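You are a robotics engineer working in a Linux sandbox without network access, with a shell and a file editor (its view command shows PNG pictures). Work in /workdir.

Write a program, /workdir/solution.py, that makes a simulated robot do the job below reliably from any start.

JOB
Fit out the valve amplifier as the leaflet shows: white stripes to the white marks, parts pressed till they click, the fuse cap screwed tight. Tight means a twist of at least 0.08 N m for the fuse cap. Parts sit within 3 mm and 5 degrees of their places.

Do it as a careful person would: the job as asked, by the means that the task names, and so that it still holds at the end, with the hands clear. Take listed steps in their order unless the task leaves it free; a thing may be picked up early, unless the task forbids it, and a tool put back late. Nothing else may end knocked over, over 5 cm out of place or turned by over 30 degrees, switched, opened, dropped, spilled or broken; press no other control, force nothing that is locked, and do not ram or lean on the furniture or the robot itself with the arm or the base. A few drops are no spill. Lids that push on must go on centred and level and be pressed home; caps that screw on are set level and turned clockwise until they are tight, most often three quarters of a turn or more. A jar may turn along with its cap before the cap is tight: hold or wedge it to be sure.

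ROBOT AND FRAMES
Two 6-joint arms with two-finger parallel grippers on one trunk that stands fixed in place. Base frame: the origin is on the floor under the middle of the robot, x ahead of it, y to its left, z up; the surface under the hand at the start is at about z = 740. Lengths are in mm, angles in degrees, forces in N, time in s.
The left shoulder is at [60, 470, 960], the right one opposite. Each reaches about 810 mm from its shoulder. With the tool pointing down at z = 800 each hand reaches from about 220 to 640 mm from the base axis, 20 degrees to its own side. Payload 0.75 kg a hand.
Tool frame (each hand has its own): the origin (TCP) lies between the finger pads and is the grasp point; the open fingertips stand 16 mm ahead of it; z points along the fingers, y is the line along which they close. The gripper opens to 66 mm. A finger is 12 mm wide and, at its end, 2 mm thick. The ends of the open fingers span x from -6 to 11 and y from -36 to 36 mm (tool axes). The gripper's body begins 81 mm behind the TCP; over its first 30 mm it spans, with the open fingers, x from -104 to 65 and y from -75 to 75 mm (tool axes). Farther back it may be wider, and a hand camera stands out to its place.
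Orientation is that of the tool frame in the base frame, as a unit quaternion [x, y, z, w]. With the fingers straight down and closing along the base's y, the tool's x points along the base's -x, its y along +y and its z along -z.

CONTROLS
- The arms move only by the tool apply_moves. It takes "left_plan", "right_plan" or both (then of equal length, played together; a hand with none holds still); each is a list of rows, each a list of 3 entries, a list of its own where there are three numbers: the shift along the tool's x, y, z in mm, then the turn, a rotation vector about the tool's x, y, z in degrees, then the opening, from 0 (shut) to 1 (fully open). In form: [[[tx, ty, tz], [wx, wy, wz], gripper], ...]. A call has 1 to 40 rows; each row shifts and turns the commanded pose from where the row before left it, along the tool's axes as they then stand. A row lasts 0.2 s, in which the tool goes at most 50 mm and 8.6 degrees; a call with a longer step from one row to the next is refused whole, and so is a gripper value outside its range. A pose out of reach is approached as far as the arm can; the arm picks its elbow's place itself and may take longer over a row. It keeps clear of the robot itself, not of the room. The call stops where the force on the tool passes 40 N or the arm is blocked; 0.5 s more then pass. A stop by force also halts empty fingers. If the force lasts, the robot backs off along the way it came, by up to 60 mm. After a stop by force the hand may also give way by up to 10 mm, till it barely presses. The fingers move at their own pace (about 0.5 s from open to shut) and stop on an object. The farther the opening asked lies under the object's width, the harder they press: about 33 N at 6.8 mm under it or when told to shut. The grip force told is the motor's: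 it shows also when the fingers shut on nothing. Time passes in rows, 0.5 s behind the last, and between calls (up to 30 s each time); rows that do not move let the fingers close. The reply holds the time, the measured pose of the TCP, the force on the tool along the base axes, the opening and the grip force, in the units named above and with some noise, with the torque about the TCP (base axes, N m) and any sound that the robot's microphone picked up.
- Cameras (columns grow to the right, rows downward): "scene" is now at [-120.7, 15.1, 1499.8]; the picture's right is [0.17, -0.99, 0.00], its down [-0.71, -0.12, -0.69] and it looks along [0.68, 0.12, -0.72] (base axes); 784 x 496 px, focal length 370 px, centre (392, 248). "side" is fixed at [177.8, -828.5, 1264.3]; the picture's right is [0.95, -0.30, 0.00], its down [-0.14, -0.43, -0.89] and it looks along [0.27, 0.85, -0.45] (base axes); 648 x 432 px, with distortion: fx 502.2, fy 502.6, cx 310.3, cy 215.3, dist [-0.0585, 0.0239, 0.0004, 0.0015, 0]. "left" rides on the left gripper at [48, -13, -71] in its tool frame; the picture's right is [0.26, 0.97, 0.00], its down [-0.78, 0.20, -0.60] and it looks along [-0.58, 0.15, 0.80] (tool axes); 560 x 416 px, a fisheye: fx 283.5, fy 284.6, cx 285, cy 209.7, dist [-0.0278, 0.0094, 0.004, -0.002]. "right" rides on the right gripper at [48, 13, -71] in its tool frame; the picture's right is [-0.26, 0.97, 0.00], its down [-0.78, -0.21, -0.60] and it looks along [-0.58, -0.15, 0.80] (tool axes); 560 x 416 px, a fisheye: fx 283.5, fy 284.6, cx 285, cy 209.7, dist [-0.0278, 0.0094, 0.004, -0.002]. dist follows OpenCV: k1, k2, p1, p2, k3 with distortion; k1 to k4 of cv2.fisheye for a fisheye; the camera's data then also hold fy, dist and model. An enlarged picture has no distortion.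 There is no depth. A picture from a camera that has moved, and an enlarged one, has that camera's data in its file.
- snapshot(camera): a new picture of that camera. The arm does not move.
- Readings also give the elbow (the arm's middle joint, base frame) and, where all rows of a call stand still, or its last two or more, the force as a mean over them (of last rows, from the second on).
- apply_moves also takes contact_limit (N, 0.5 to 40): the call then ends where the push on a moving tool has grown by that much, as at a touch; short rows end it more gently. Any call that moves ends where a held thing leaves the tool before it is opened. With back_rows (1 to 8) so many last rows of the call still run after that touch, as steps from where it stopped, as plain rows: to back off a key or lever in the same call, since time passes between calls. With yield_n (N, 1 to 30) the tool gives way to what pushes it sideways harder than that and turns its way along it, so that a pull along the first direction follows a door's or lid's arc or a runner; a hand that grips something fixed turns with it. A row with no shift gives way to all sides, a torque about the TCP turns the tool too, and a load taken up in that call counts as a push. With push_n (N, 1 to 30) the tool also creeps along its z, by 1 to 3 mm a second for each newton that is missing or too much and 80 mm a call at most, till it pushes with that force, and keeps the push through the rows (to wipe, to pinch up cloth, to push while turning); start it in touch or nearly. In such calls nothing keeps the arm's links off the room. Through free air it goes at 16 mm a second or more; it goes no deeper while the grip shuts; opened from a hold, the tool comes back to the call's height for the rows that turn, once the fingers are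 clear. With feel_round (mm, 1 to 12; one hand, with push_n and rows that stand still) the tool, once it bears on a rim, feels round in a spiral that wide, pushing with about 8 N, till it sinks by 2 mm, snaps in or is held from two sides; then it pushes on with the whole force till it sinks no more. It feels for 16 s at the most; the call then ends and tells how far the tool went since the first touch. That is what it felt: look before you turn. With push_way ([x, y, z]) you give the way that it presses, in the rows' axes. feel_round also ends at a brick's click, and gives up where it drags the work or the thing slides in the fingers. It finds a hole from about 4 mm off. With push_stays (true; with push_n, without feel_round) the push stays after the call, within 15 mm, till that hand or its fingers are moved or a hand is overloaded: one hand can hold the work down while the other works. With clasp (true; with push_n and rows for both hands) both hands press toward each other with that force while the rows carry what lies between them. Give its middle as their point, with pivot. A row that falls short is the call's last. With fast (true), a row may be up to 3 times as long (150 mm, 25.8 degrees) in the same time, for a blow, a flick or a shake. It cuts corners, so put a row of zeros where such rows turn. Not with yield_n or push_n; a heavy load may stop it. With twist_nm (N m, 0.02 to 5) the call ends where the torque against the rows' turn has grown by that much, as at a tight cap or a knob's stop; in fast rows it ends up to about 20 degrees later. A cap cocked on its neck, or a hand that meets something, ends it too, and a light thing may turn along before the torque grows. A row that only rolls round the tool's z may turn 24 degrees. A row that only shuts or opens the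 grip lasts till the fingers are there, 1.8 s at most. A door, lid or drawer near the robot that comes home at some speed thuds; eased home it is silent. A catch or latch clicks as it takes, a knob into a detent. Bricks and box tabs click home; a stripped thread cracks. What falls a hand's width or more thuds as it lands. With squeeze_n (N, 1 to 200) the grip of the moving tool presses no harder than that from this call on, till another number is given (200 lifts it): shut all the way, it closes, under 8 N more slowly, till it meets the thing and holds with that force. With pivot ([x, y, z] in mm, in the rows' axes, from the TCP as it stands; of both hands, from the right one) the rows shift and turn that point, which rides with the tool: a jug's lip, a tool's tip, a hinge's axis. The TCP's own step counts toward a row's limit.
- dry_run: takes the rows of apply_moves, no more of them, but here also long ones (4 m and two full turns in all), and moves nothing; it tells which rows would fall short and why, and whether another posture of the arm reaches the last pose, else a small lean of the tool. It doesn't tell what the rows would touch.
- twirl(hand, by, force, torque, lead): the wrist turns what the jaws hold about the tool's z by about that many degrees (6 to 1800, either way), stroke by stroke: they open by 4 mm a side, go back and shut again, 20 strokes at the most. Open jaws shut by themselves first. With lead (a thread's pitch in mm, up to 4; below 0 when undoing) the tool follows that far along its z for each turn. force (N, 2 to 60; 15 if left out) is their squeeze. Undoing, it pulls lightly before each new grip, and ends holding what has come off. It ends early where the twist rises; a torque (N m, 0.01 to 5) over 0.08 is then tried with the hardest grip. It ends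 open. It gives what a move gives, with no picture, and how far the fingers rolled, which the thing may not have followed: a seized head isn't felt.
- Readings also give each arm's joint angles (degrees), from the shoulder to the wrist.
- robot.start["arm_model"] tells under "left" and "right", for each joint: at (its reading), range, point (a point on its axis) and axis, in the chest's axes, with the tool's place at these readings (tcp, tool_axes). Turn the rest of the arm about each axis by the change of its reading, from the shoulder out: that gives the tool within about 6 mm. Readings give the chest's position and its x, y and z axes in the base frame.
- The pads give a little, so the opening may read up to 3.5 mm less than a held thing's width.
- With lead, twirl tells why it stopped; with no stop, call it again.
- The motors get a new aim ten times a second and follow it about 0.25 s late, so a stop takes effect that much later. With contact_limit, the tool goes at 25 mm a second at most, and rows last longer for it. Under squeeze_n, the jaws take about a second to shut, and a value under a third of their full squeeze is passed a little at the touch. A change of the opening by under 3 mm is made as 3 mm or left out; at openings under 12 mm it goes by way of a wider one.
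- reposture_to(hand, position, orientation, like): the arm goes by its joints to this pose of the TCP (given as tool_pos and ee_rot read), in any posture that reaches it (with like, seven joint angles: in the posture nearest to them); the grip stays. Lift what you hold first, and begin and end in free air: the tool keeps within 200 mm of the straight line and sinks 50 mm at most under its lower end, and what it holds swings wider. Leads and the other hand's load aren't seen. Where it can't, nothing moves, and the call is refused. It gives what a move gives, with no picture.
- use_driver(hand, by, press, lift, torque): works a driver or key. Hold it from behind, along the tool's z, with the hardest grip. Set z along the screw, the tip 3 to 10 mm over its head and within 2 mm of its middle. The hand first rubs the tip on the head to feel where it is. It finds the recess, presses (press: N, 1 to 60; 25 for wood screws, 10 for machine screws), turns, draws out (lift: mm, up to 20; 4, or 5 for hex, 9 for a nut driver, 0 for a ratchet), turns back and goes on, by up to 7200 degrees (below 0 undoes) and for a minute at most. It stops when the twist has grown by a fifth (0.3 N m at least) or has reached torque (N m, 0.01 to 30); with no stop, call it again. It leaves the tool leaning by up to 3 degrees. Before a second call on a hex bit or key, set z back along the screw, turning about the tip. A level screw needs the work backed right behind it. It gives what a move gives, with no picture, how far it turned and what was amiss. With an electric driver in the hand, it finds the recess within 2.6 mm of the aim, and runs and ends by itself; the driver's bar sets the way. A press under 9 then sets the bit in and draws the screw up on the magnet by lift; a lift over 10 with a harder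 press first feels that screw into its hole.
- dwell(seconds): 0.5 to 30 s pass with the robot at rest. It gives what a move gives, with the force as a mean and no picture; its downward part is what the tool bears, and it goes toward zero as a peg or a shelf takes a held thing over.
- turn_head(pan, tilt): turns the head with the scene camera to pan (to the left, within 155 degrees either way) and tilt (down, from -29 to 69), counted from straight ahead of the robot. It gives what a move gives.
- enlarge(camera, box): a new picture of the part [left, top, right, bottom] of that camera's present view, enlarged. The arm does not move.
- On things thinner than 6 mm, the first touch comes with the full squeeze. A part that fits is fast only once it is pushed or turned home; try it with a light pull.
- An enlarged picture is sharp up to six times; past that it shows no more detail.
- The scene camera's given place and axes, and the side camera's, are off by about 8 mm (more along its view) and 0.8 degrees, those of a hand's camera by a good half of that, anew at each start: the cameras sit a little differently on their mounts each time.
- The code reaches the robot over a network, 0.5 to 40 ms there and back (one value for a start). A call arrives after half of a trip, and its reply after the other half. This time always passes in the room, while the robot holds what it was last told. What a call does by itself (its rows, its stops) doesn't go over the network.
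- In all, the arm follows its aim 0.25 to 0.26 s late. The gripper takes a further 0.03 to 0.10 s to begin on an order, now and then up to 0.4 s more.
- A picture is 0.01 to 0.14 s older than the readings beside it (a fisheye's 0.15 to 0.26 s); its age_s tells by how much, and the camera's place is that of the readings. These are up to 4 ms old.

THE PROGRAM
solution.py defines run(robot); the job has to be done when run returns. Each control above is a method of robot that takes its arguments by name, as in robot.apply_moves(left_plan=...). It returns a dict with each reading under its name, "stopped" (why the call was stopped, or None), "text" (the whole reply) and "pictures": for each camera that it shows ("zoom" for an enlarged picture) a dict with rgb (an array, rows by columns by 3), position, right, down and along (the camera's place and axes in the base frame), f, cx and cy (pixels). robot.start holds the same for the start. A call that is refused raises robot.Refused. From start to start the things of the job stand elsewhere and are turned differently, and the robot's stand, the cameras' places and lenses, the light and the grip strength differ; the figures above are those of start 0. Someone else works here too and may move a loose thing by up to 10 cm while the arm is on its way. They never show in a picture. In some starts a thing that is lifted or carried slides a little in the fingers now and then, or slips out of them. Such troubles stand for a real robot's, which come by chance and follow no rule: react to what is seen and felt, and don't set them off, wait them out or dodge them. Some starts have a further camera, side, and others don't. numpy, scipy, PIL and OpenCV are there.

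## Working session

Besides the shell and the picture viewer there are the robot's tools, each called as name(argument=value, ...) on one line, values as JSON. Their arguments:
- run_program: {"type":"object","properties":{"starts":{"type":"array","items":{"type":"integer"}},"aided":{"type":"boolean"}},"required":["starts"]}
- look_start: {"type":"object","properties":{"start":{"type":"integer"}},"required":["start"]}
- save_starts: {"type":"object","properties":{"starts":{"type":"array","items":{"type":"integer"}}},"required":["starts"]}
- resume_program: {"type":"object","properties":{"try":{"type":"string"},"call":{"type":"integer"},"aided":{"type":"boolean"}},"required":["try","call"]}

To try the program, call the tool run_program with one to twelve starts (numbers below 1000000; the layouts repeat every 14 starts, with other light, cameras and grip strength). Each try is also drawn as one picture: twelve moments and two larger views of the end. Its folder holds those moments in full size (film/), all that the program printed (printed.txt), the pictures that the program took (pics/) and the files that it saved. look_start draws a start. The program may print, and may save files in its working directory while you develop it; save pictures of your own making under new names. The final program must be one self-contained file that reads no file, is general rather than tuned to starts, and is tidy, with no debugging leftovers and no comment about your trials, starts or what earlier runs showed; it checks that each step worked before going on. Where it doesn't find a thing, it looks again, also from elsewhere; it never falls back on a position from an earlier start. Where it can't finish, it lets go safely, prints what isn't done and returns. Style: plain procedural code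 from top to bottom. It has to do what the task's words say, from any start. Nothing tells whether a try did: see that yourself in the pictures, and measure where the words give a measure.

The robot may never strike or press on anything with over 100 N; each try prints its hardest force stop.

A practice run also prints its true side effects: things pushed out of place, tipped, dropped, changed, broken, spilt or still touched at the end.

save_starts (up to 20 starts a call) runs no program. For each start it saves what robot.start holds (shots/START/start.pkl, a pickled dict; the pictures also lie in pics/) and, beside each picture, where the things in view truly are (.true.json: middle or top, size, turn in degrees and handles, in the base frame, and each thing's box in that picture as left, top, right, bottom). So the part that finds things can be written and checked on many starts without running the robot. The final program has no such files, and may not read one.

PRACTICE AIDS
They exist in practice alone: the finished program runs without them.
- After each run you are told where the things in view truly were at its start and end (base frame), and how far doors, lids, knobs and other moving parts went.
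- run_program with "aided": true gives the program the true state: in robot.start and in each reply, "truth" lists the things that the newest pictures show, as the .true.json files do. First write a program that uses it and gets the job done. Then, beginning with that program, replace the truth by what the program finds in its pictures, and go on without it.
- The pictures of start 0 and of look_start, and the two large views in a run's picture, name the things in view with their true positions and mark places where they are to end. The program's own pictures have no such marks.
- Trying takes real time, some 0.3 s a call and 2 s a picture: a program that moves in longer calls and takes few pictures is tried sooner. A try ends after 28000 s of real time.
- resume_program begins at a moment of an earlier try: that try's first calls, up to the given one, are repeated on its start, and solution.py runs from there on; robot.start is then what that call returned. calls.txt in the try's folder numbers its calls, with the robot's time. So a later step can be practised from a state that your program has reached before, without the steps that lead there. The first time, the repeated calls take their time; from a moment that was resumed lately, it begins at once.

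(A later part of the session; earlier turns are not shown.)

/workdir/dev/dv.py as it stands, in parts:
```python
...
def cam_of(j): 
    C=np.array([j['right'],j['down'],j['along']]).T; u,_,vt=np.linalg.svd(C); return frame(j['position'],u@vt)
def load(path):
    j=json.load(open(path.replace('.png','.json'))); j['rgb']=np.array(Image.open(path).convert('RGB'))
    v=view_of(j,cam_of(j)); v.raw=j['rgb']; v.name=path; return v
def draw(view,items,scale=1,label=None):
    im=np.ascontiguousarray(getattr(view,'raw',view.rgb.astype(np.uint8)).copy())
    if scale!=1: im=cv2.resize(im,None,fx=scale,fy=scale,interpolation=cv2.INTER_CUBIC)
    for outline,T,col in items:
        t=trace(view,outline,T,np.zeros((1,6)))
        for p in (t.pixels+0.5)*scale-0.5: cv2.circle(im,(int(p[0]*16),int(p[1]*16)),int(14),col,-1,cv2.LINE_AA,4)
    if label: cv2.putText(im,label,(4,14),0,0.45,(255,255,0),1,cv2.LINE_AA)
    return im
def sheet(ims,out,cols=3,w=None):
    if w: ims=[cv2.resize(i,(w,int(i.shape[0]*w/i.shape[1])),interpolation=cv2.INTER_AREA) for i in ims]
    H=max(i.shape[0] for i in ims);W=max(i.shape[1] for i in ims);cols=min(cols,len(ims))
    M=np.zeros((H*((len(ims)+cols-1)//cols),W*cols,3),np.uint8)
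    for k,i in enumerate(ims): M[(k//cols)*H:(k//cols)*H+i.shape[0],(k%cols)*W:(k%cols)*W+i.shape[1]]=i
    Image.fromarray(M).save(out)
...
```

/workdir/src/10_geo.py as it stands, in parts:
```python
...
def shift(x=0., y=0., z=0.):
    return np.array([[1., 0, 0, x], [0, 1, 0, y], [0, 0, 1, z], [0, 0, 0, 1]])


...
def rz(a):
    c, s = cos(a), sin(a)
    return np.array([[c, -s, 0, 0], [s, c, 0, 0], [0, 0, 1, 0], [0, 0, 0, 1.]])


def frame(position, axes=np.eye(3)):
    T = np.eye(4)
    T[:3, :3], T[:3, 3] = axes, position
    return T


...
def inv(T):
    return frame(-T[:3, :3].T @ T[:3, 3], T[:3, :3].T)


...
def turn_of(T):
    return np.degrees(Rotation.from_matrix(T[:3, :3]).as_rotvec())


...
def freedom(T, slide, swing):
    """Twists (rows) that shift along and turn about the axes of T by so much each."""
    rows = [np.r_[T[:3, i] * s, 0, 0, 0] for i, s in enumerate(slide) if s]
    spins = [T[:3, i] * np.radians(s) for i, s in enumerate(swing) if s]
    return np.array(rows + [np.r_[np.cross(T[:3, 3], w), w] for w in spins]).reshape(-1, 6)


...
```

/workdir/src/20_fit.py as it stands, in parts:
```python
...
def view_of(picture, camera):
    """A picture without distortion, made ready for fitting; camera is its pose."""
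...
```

run_program(starts=[0,12,8])

```text
start 0: the program ran to its end; ended at 125 s after 62 calls; force stops 0; side effects: none; picture: runs/007_start0/film.png
truly, at the start (base frame, mm): amplifier chassis middle [620.0, 65.0, 789.0], turned 91.0 degrees; fuse middle [555.0, -180.0, 764.0], turned -90.0 degrees; transformer cover middle [598.0, -350.0, 776.0], turned 171.0 degrees; large valve middle [577.0, 293.0, 767.0], turned 38.0 degrees; large valve middle [684.0, 298.0, 767.0], turned -158.0 degrees; brown-based valve middle [708.0, 477.0, 765.0], turned 171.0 degrees; small valve middle [571.0, 358.0, 758.0], turned -146.0 degrees; small valve middle [594.0, 449.0, 758.0], turned -35.0 degrees; valve screen middle [468.0, 372.0, 766.0], turned -107.0 degrees; valve screen middle [319.0, 301.0, 758.0], turned -102.0 degrees; capacitor middle [523.0, -269.0, 763.0], turned -98.0 degrees; capacitor middle [571.0, -231.0, 763.0], turned -79.0 degrees; grey knob middle [311.0, -138.0, 749.0], turned -17.0 degrees; black knob middle [318.0, -238.0, 749.0], turned 93.0 degrees; grey knob middle [436.0, -377.0, 757.0], turned -26.0 degrees; fuse cap middle [654.0, -225.0, 760.0], turned -150.0 degrees
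truly, at the end (base frame, mm): amplifier chassis middle [620.0, 65.0, 789.0], turned 91.0 degrees; fuse middle [555.0, -180.0, 764.0], turned -90.0 degrees; transformer cover middle [598.0, -350.0, 776.0], turned 171.0 degrees; large valve middle [577.0, 293.0, 767.0], turned 38.0 degrees; large valve middle [684.0, 298.0, 767.0], turned -158.0 degrees; brown-based valve middle [708.0, 477.0, 765.0], turned 171.0 degrees; small valve middle [571.0, 358.0, 758.0], turned -146.0 degrees; small valve middle [594.0, 449.0, 758.0], turned -35.0 degrees; valve screen middle [468.0, 372.0, 766.0], turned -107.0 degrees; valve screen middle [319.0, 301.0, 758.0], turned -102.0 degrees; capacitor middle [523.0, -269.0, 763.0], turned -98.0 degrees; capacitor middle [571.0, -231.0, 763.0], turned -79.0 degrees; grey knob middle [311.0, -138.0, 749.0], turned -17.0 degrees; black knob middle [318.0, -238.0, 749.0], turned 93.0 degrees; grey knob middle [436.0, -377.0, 757.0], turned -26.0 degrees; fuse cap middle [654.0, -225.0, 760.0], turned -150.0 degrees
real 152.68387413024902 124.7

start 12: the program ran to its end; ended at 124 s after 62 calls; force stops 0; side effects: none; picture: runs/007_start12/film.png
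truly, at the start (base frame, mm): amplifier chassis middle [545.0, 50.0, 789.0], turned -89.0 degrees; fuse middle [570.0, -175.0, 764.0], turned -90.0 degrees; transformer cover middle [574.0, -361.0, 776.0], turned -87.0 degrees; large valve middle [522.0, 281.0, 768.0], turned -152.0 degrees; large valve middle [707.0, 365.0, 768.0], turned 81.0 degrees; brown-based valve middle [602.0, 345.0, 763.0], turned -166.0 degrees; small valve middle [566.0, 336.0, 758.0], turned -133.0 degrees; small valve middle [643.0, 223.0, 750.0], turned -88.0 degrees; valve screen middle [450.0, 496.0, 765.0], turned -104.0 degrees; valve screen middle [448.0, 445.0, 765.0], turned 48.0 degrees; capacitor middle [623.0, -190.0, 763.0], turned 117.0 degrees; capacitor middle [703.0, -195.0, 763.0], turned 152.0 degrees; grey knob middle [311.0, -122.0, 749.0], turned 67.0 degrees; black knob middle [452.0, -289.0, 757.0], turned -94.0 degrees; grey knob middle [460.0, -371.0, 757.0], turned 129.0 degrees; fuse cap middle [625.0, -299.0, 760.0], turned -14.0 degrees
truly, at the end (base frame, mm): amplifier chassis middle [545.0, 50.0, 789.0], turned -89.0 degrees; fuse middle [570.0, -175.0, 764.0], turned -90.0 degrees; transformer cover middle [574.0, -361.0, 776.0], turned -87.0 degrees; large valve middle [522.0, 281.0, 768.0], turned -152.0 degrees; large valve middle [707.0, 365.0, 768.0], turned 81.0 degrees; brown-based valve middle [602.0, 345.0, 763.0], turned -166.0 degrees; small valve middle [566.0, 336.0, 758.0], turned -133.0 degrees; small valve middle [643.0, 223.0, 750.0], turned -88.0 degrees; valve screen middle [450.0, 496.0, 765.0], turned -104.0 degrees; valve screen middle [448.0, 445.0, 765.0], turned 48.0 degrees; capacitor middle [623.0, -190.0, 763.0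], turned 117.0 degrees; capacitor middle [703.0, -195.0, 763.0], turned 152.0 degrees; grey knob middle [311.0, -122.0, 749.0], turned 67.0 degrees; black knob middle [452.0, -289.0, 757.0], turned -94.0 degrees; grey knob middle [460.0, -371.0, 757.0], turned 129.0 degrees; fuse cap middle [625.0, -299.0, 760.0], turned -14.0 degrees
real 153.39010763168335 124.3

start 8: the program ran to its end; ended at 124 s after 62 calls; force stops 0; side effects: none; picture: runs/007_start8/film.png
truly, at the start (base frame, mm): amplifier chassis middle [554.0, 2.0, 789.0], turned -92.0 degrees; fuse middle [571.0, -241.0, 764.0], turned -93.0 degrees; transformer cover middle [635.0, -258.0, 776.0], turned 0.0 degrees; large valve middle [685.0, 419.0, 767.0], turned -173.0 degrees; large valve middle [704.0, 244.0, 768.0], turned 89.0 degrees; brown-based valve middle [583.0, 318.0, 763.0], turned -138.0 degrees; small valve middle [523.0, 264.0, 758.0], turned 150.0 degrees; small valve middle [532.0, 308.0, 758.0], turned 120.0 degrees; valve screen middle [354.0, 454.0, 758.0], turned 78.0 degrees; valve screen middle [327.0, 277.0, 758.0], turned -107.0 degrees; capacitor middle [699.0, -253.0, 763.0], turned -65.0 degrees; capacitor middle [530.0, -413.0, 763.0], turned -141.0 degrees; grey knob middle [338.0, -143.0, 749.0], turned 88.0 degrees; black knob middle [463.0, -303.0, 757.0], turned -67.0 degrees; grey knob middle [356.0, -362.0, 749.0], turned 101.0 degrees; fuse cap middle [538.0, -308.0, 760.0], turned -87.0 degrees
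truly, at the end (base frame, mm): amplifier chassis middle [554.0, 2.0, 789.0], turned -92.0 degrees; fuse middle [571.0, -241.0, 764.0], turned -93.0 degrees; transformer cover middle [635.0, -258.0, 776.0], turned 0.0 degrees; large valve middle [685.0, 419.0, 767.0], turned -173.0 degrees; large valve middle [704.0, 244.0, 768.0], turned 89.0 degrees; brown-based valve middle [583.0, 318.0, 763.0], turned -138.0 degrees; small valve middle [523.0, 264.0, 758.0], turned 150.0 degrees; small valve middle [532.0, 308.0, 758.0], turned 120.0 degrees; valve screen middle [354.0, 454.0, 758.0], turned 78.0 degrees; valve screen middle [327.0, 277.0, 758.0], turned -107.0 degrees; capacitor middle [699.0, -253.0, 763.0], turned -65.0 degrees; capacitor middle [530.0, -413.0, 763.0], turned -141.0 degrees; grey knob middle [338.0, -143.0, 749.0], turned 88.0 degrees; black knob middle [463.0, -303.0, 757.0], turned -67.0 degrees; grey knob middle [356.0, -362.0, 749.0], turned 101.0 degrees; fuse cap middle [538.0, -308.0, 760.0], turned -87.0 degrees
real 153.2185606956482 124.5
```

```bash
cd /workdir; cat > dev/all.py <<'EOF'
import glob as _g
for _f in sorted(_g.glob('/workdir/src/*.py')): exec(compile(open(_f).read(),_f,'exec'))
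exec(open('/workdir/dev/dv.py').read())
def rpose(h,r): return frame(r[h+'_tool_pos'], Rotation.from_quat(r[h+'_ee_rot']).as_matrix())
def rjoints(h,r): return np.delete(np.array(r[h+'_joint angles'],float),2)
def logview(e):
    v=view_of(e[3],cam_of(e[3])); v.raw=e[3]['rgb']; return v
EOF
cat > /tmp/c1.py <<'EOF'
exec(open('dev/all.py').read())
truth={0:(620,65,91),12:(545,50,-89),8:(554,2,-92)}
out={}
for s,(x,y,a) in truth.items():
    log=pickle.load(open(f'runs/007_start{s}/log.pkl','rb')); C=shift(x,y,DECK)@rz(a); ims=[]; out[s]=[]
    for e in log:
        if e[0]!='pic': continue
        v=logview(e); h=e[1]
        tw=np.vstack([freedom(v.camera,(8,8,8),(2.5,2.5,2.5))]) if h!='scene' else freedom(v.camera,(6,6,12),(.6,.6,.6))
        t=time.time(); r=fit([v],chassis_outline,C,tw,tries=6); 
        r2=fit([v],chassis_outline,r.pose,tw*2,tries=0)
        true=C@inv(r2.pose)@v.camera
        print(s,h,'%.2f %.0f'%(r2.score,r2.support),true[:3,3]-v.camera[:3,3],turn_of(true@inv(v.camera)),rjoints(h,e[5]) if h!='scene' else '','%.1f'%(time.time()-t))
        ims.append(draw(v,[(chassis_outline,r2.pose,(0,255,0))],label='%.2f'%r2.score))
        out[s].append((h,r2.score,r2.support,true,v.camera,e[5],e[4]))
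    sheet(ims[1:],f'view/c{s}.png',7,250)
pickle.dump(out,open('/tmp/c1.pkl','wb'))
EOF
python3 /tmp/c1.py | cut -c1-150 | head -60
```

```text
0 scene 0.84 437 [-11.07   5.65   3.58] [ 0.22 -0.89 -0.31]  0.5
0 left 0.76 391 [ 6.02 -4.66  1.53] [ 4.64  0.9  -0.68] [  27.1   47.2   39.7   12.3   86.5 -152.2] 0.5
0 left 0.65 380 [ 1.8   4.7  -1.48] [ 4.65  1.7  -2.96] [ 21.7  33.6  73.4  28.7  65.9 -14.4] 0.5
0 left 0.72 477 [-3.8  -1.5  -4.68] [ 4.03  2.45 -3.74] [16.5 24.  85.9 37.6 52.9 29.2] 0.7
0 left 0.74 427 [6.   0.77 4.17] [ 4.16 -1.01 -1.33] [ 45.4  13.7 102.8 -21.   29.7 -65.3] 0.4
0 left 0.74 425 [  4.13 -12.62   7.39] [-0.53 -3.29 -3.07] [ 49.6  13.5  96.  162.3 -46.5 -19.5] 0.4
0 left 0.70 375 [ 4.38 -6.07 -1.38] [ 1.91  1.14 -4.75] [  15.6   11.5  114.7   59.6   38.1 -164.7] 0.4
0 left 0.76 333 [6.22 0.43 8.36] [ 3.53 -3.07 -0.71] [ 57.   25.4  98.1 -54.1  36.9  -9.6] 0.4
0 left 0.78 308 [ 8.62 -4.02 -0.07] [ 3.8 -1.4 -1.5] [ 17.   19.4 115.2 -98.7 -37.  -65.3] 0.4
0 left 0.69 453 [ 10.17 -10.2    4.09] [ 1.75 -3.44 -0.58] [  29.1   37.2   62.9 -159.3  -60.4  -41.4] 0.5
0 left 0.67 416 [6.81 1.23 6.86] [ 4.58 -1.08 -1.05] [ 45.8  21.8  89.4 -15.6  49.2 -55.8] 0.4
0 left 0.70 385 [0.79 3.69 0.08] [ 4.99 -0.41 -0.31] [ 46.3  34.2  67.7 -15.   58.2  40.3] 0.4
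0 left 0.56 329 [-0.52  2.76 -2.43] [ 5.08  1.21 -1.9 ] [34.4 31.3 69.5 14.7 65.7 45.7] 0.6
0 left 0.67 435 [ 6.56 -0.69  5.99] [ 4.8  -0.1  -1.28] [ 35.8  32.8  71.2  -1.5  57.9 -85.4] 0.4
0 left 0.79 434 [ 7.03 -1.42  3.2 ] [ 4.62  0.09 -0.79] [  34.1   32.3   58.     8.    77.7 -116.9] 0.4
0 right 0.70 395 [-7.3   4.49 -7.24] [ 3.5   0.54 -3.26] [ 47.1  23.6  80.9 -11.6  45.5 -48.8] 0.4
0 right 0.69 375 [-4.97  2.64 -2.89] [ 2.33  0.73 -4.62] [ 33.8  30.2  80.6  36.   45.9 -75.8] 0.4
0 right 0.65 346 [-6.39 -1.7  -3.68] [ 2.53  0.46 -4.58] [  29.1   38.9   72.2   36.8   43.  -107.1] 0.5
0 right 0.72 365 [3.9  1.95 0.27] [ 2.83  1.04 -3.92] [44.4 19.2 95.3  3.7 34.  84.6] 0.5
0 right 0.71 309 [-2.5   5.21 -3.5 ] [ 2.99  2.16 -2.31] [ 68.5  22.8  94.5 -52.2  42.9  83.6] 0.6
0 right 0.76 274 [ 2.26 -1.11 -1.99] [ 3.12  1.28 -3.14] [ 53.9  41.5  63.6 -18.8  50.2 142. ] 0.3
0 right 0.73 298 [ 2.63 -0.43 -1.9 ] [ 2.82  1.02 -3.29] [ 50.9  46.7  48.8  -6.6  64.5 126.1] 0.4
0 right 0.83 257 [ 1.73  1.87 -2.93] [ 3.06  0.68 -2.47] [ 56.9  57.9  33.  -31.1  78.1 106.2] 0.4
0 right 0.58 269 [-2.92  7.37 -2.73] [ 3.24  0.93 -3.56] [ 49.3  25.   88.7 -11.7  34.7  12.9] 0.4
0 right 0.77 410 [ 1.5  -3.14 -1.46] [ 2.63  1.02 -3.42] [ 39.5  49.3  36.8  11.8  71.1 133.9] 0.5
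0 right 0.68 281 [ -8.56   2.17 -10.72] [ 3.18  2.2  -2.52] [ 58.   17.4 111.6 -75.8  23.2   9.1] 0.4
0 right 0.65 322 [-2.33  6.97 -2.62] [ 2.95  0.82 -3.58] [48.6 29.  77.8 -2.3 43.5  9.7] 0.4
0 right 0.80 255 [ 2.37 -1.78 -1.79] [ 2.66  0.95 -3.38] [ 45.2  45.2  45.7   0.9  72.3 131.7] 0.3
0 right 0.54 266 [ 0.51  6.65 -1.51] [ 2.49  0.75 -3.82] [47.1 42.1 62.1 -0.3 54.6 40.5] 0.4
12 scene 0.83 526 [-5.04 -2.17  3.41] [ 0.54  0.13 -0.02]  0.4
12 left 0.80 551 [-4.54 -1.72  0.89] [0.66 0.59 0.64] [  27.2   47.4   39.3   12.3   86.5 -152. ] 0.5
12 left 0.69 453 [ 4.59  3.05 -0.65] [1.28 0.55 0.08] [ 21.8  33.5  73.8  28.7  65.8 -14.3] 0.4
12 left 0.86 421 [-0.32  5.95 -3.09] [ 1.1   1.04 -0.16] [16.4 24.1 86.1 38.  52.5 28.8] 0.4
12 left 0.83 540 [-1.28 -3.8   1.89] [ 0.37 -0.09  0.47] [ 45.4  13.8 102.7 -21.2  29.7 -65.3] 0.5
12 left 0.87 456 [-3.23  0.69 -0.25] [-0.56 -0.46  0.11] [ 49.9  13.6  96.1 162.1 -46.4 -19. ] 0.4
12 left 0.76 442 [-3.18 -3.26  2.92] [-0.24  0.81 -0.46] [  15.8   11.5  114.7   59.6   38.1 -164.4] 0.4
12 left 0.84 477 [ 0.17 -4.88  3.83] [ 0.27 -0.87  0.77] [ 56.9  25.   98.5 -54.2  36.8  -9.2] 0.5
12 left 0.81 509 [-4.86  0.22 -1.4 ] [0.53 0.11 0.31] [ 16.9  19.3 115.3 -98.4 -36.8 -65.4] 0.5
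12 left 0.83 574 [-2.63  2.75 -0.24] [ 0.06 -0.49  0.66] [  29.3   37.1   63.3 -159.4  -59.9  -41.4] 0.5
12 left 0.75 496 [ 1.17 -4.12  2.43] [ 0.57 -0.26  0.59] [ 45.7  22.3  89.6 -15.8  48.5 -55.8] 0.5
12 left 0.80 496 [4.2  3.64 2.52] [ 1.17 -0.02  0.98] [ 46.2  34.6  66.9 -14.9  58.6  40.1] 0.5
12 left 0.81 567 [ 3.02  6.25 -1.49] [1.41 0.56 0.38] [34.3 31.6 69.3 14.6 65.4 45.4] 0.5
12 left 0.72 478 [ 0.2  -4.36  2.88] [0.68 0.11 0.56] [ 35.9  33.1  71.   -1.7  58.4 -85.1] 0.5
12 left 0.82 566 [-1.67 -3.56  2.07] [0.71 0.39 0.6 ] [  33.9   32.9   57.3    8.2   77.8 -117.2] 0.4
12 right 0.77 508 [-3.54 15.04  1.7 ] [ 1.05 -1.37  1.72] [ 47.6  23.2  81.3 -12.   45.6 -48.5] 0.5
12 right 0.81 523 [ 1.91 10.8   7.89] [ 0.7  -2.52  0.11] [ 33.6  30.3  80.4  35.9  46.4 -75.6] 0.4
12 right 0.67 401 [-4.44  9.92  6.98] [ 0.46 -2.67 -0.07] [  28.9   39.1   72.1   36.9   43.4 -107.5] 0.5
12 right 0.81 475 [  7.48 -10.05   0.16] [ 1.38 -1.42  1.5 ] [44.2 19.  95.3  4.1 34.3 83.9] 0.4
12 right 0.77 476 [4.54 2.56 8.6 ] [0.22 0.87 2.3 ] [ 68.2  22.8  94.4 -51.2  42.8  82.8] 0.4
12 right 0.77 448 [ -2.66 -12.83  -1.4 ] [ 1.67 -0.48  2.46] [ 54.   41.3  63.9 -19.   50.1 142.1] 0.5
12 right 0.77 456 [ -0.94 -12.71  -0.79] [ 1.98 -0.7   2.33] [ 50.9  46.9  48.4  -6.7  64.9 126.6] 0.4
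12 right 0.82 381 [ 3.2  -9.27  5.18] [1.23 0.76 2.8 ] [ 56.7  58.1  32.6 -31.1  78.3 105.5] 0.5
12 right 0.74 480 [7.23 8.99 7.25] [ 0.94 -1.04  1.63] [ 49.5  25.1  88.4 -11.7  35.3  12.8] 0.5
12 right 0.83 587 [ -4.88 -12.16  -4.28] [ 2.05 -1.68  1.69] [ 39.5  49.5  36.2  12.   71.6 133.9] 0.5
12 right 0.77 475 [-9.79 14.45 -1.79] [0.1  0.28 1.95] [ 57.7  17.3 111.4 -74.8  23.2   8.3] 0.5
12 right 0.79 531 [8.83 8.13 6.47] [ 1.07 -1.13  1.56] [48.6 29.  77.5 -2.5 44.   9.6] 0.5
12 right 0.75 406 [ -3.32 -12.31  -1.86] [ 2.02 -1.02  2.09] [ 44.9  45.3  45.6   1.4  72.5 131.6] 0.4
12 right 0.73 485 [11.72  0.47  3.24] [ 1.45 -0.9   1.82] [47.  42.3 61.7 -0.1 54.8 40.4] 0.6
8 scene 0.87 548 [ 5.64  4.1  -4.18] [-0.69  0.04  0.27]  0.6
8 left 0.75 452 [ -7.83  -9.88 -11.74] [ 1.82 -1.76 -0.1 ] [  27.1   46.8   40.4   12.6   86.1 -152.1] 0.4
```

```bash
cd /workdir; ls; ls src dev runs; cat src/10_geo.py src/15_arm.py
```

```text
dev
pics
runs
shots
solution.py
src
start0
view
dev:
all.py
dv.py
e1.py
e2.py
e3.py
e4.py
e5.py
kin.py
lib0.py
mont.py
mv0.py
mv1.py

runs:
002_start0
003_start0
004_start12
005_start6
006_start9
007_start0
007_start12
007_start8

src:
10_geo.py
15_arm.py
20_fit.py
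30_models.py
"""Fit out the valve amplifier with two arms, as its leaflet shows."""
import itertools
from types import SimpleNamespace as Record

import cv2
import numpy as np
from scipy.linalg import expm
from scipy.spatial import ConvexHull
from scipy.spatial.transform import Rotation

# ---------------------------------------------------------------------------------------------
# Poses (4 x 4 matrices; millimetres and degrees) and convex solids
# ---------------------------------------------------------------------------------------------
X, Y, Z = np.eye(3)
norm = np.linalg.norm


def unit(v):
    v = np.asarray(v, float)
    return v / np.maximum(norm(v, axis=-1, keepdims=True), 1e-9)


def wrap(a):
    return (a + 180) % 360 - 180


def sin(a):
    return np.sin(np.radians(a))


def cos(a):
    return np.cos(np.radians(a))


def atan2(y, x):
    return np.degrees(np.arctan2(y, x))


def angle(a, b):
    return np.degrees(np.arccos(np.clip(unit(a) @ unit(b), -1, 1)))


def shift(x=0., y=0., z=0.):
    return np.array([[1., 0, 0, x], [0, 1, 0, y], [0, 0, 1, z], [0, 0, 0, 1]])


def rx(a):
    c, s = cos(a), sin(a)
    return np.array([[1, 0, 0, 0], [0, c, -s, 0], [0, s, c, 0], [0, 0, 0, 1.]])


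def ry(a):
    c, s = cos(a), sin(a)
    return np.array([[c, 0, s, 0], [0, 1, 0, 0], [-s, 0, c, 0], [0, 0, 0, 1.]])


def rz(a):
    c, s = cos(a), sin(a)
    return np.array([[c, -s, 0, 0], [s, c, 0, 0], [0, 0, 1, 0], [0, 0, 0, 1.]])


def frame(position, axes=np.eye(3)):
    T = np.eye(4)
    T[:3, :3], T[:3, 3] = axes, position
    return T


def along(position, z, x_hint):
    """The pose with this z axis whose x axis is nearest to the hint."""
    y = unit(np.cross(z, x_hint))
    return frame(position, np.column_stack([np.cross(y, unit(z)), y, unit(z)]))


def inv(T):
    return frame(-T[:3, :3].T @ T[:3, 3], T[:3, :3].T)


def carry(T, points):
    return np.asarray(points, float) @ T[:3, :3].T + T[:3, 3]


def turn_of(T):
    return np.degrees(Rotation.from_matrix(T[:3, :3]).as_rotvec())


def turned(rotation_vector, position=(0, 0, 0)):
    return frame(position, Rotation.from_rotvec(np.radians(rotation_vector)).as_matrix())


def heading(v):
    return atan2(v[1], v[0])


def between(A, B, share):
    T = A @ turned(turn_of(inv(A) @ B) * share)
    T[:3, 3] = A[:3, 3] + share * (B[:3, 3] - A[:3, 3])
    return T


def screw(twist):
    v, w = twist[:3], twist[3:]
    return expm(np.array([[0, -w[2], w[1], v[0]], [w[2], 0, -w[0], v[1]], [-w[1], w[0], 0, v[2]], [0, 0, 0, 0]]))


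def freedom(T, slide, swing):
    """Twists (rows) that shift along and turn about the axes of T by so much each."""
    rows = [np.r_[T[:3, i] * s, 0, 0, 0] for i, s in enumerate(slide) if s]
    spins = [T[:3, i] * np.radians(s) for i, s in enumerate(swing) if s]
    return np.array(rows + [np.r_[np.cross(T[:3, 3], w), w] for w in spins]).reshape(-1, 6)


def ring_points(radius, z, count=16, centre=(0, 0)):
    a = np.arange(count) * 360 / count
    return np.column_stack([centre[0] + radius * cos(a), centre[1] + radius * sin(a), np.full(count, float(z))])


def hull(points):
    """A convex solid: its corners and its faces' planes (rows n, d with n . x + d <= 0 inside)."""
    points = np.asarray(points, float)
    planes = np.unique(np.round(ConvexHull(points).equations, 5), axis=0)
    middle = (points.min(0) + points.max(0)) / 2
    return Record(points=points, planes=planes, middle=middle, reach=norm(points - middle, axis=1).max())


def block(xs, ys, zs):
    return hull(list(itertools.product(xs, ys, zs)))


def drum(radius, z0, z1, centre=(0, 0), top_radius=None):
    return hull(np.vstack([ring_points(radius, z0, 16, centre), ring_points(top_radius or radius, z1, 16, centre)]))


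def placed(T, solids):
    back = inv(T)
    return [Record(points=carry(T, s.points), planes=s.planes @ back, middle=carry(T, s.middle), reach=s.reach)
            for s in solids]


def depth_outside(solid, points):
    return (points @ solid.planes[:, :3].T + solid.planes[:, 3]).max(1)


def hidden(points, eye, solids, grow=-0.4):
    """Which of the points the solids (grown by so much) hide from the eye."""
    covered = np.zeros(len(points), bool)
    for solid in solids:
        at_point = points @ solid.planes[:, :3].T + solid.planes[:, 3] - grow
        at_eye = solid.planes[:, :3] @ eye + solid.planes[:, 3] - grow
        slope = at_eye - at_point
        cross = -at_point / np.where(np.abs(slope) < 1e-9, 1e-9, slope)
        enter = np.where(slope < 0, cross, 0).max(1)
        leave = np.where(slope >= 0, cross, 1).min(1)
        covered |= np.maximum(enter, 0) < np.minimum(leave, 1)
    return covered


# ---------------------------------------------------------------------------------------------
# The arms: waist, shoulder, elbow, forearm roll, wrist pitch, wrist roll
# ---------------------------------------------------------------------------------------------
HANDS = ("left", "right")
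OTHER = {"left": "right", "right": "left"}
SIDE = {"left": -1, "right": 1}
SHOULDER = {"left": np.array([60., 470, 960]), "right": np.array([60., -470, 960])}
UPPER_ARM, ELBOW_OFFSET, FOREARM, WRIST = 305.85, 11.23, 300., 199.7
LOWEST = np.array([-175., -104, 2, -175, -105, -175])
HIGHEST = np.array([175., 70, 178, 175, 126, 175])
OPENING = 66.
DOWN = ry(180)


def links(hand, q):
    """The frames of the six joints (each turns about its z, y, y, x, y, x) and of the tool."""
    s = SIDE[hand]
    waist = shift(*SHOULDER[hand]) @ rz(s * q[0])
    upper = waist @ ry(q[1] + ELBOW_OFFSET)
    fore = upper @ shift(z=UPPER_ARM) @ ry(q[2] - ELBOW_OFFSET - 90)
    rolled = fore @ shift(FOREARM) @ rx(s * q[3])
    pitched = rolled @ ry(q[4])
    last = pitched @ rx(s * q[5])
    return [waist, upper, fore, rolled, pitched, last, last @ shift(WRIST) @ ry(90)]


def forward(hand, q):
    return links(hand, q)[-1]


def postures(hand, T, slack=4.):
    """The joint angles that reach T with the arm so many millimetres short of straight."""
    s = SIDE[hand]
    wrist = T[:3, 3] - WRIST * T[:3, 2] - SHOULDER[hand]
    far = norm(wrist)
    if not 130 < far < UPPER_ARM + FOREARM - slack:
        return []
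    bend = np.degrees(np.arccos((far ** 2 - UPPER_ARM ** 2 - FOREARM ** 2) / (2 * UPPER_ARM * FOREARM)))
    rise = np.degrees(np.arcsin(wrist[2] / far)) + atan2(FOREARM * sin(bend), UPPER_ARM + FOREARM * cos(bend))
    M = (rz(heading(wrist)) @ ry(bend - rise)).T[:3, :3] @ T[:3, :3] @ ry(-90)[:3, :3]
    roll, pitch, spin = atan2(M[1, 0], -M[2, 0]), angle(M[:, 0], X), atan2(M[0, 1], M[0, 2])
    found = [np.array([s * heading(wrist), 90 - rise - ELBOW_OFFSET, bend + ELBOW_OFFSET,
                       wrap(s * roll + flip), pitch * cos(flip), wrap(s * spin + flip)]) for flip in (0, 180)]
    return [q for q in found if (q > LOWEST + slack).all() and (q < HIGHEST - slack).all()]


def inverse(hand, T, near, slack=1.):
    return min(postures(hand, T, slack), key=lambda q: np.abs(q - near).max(), default=None)
```

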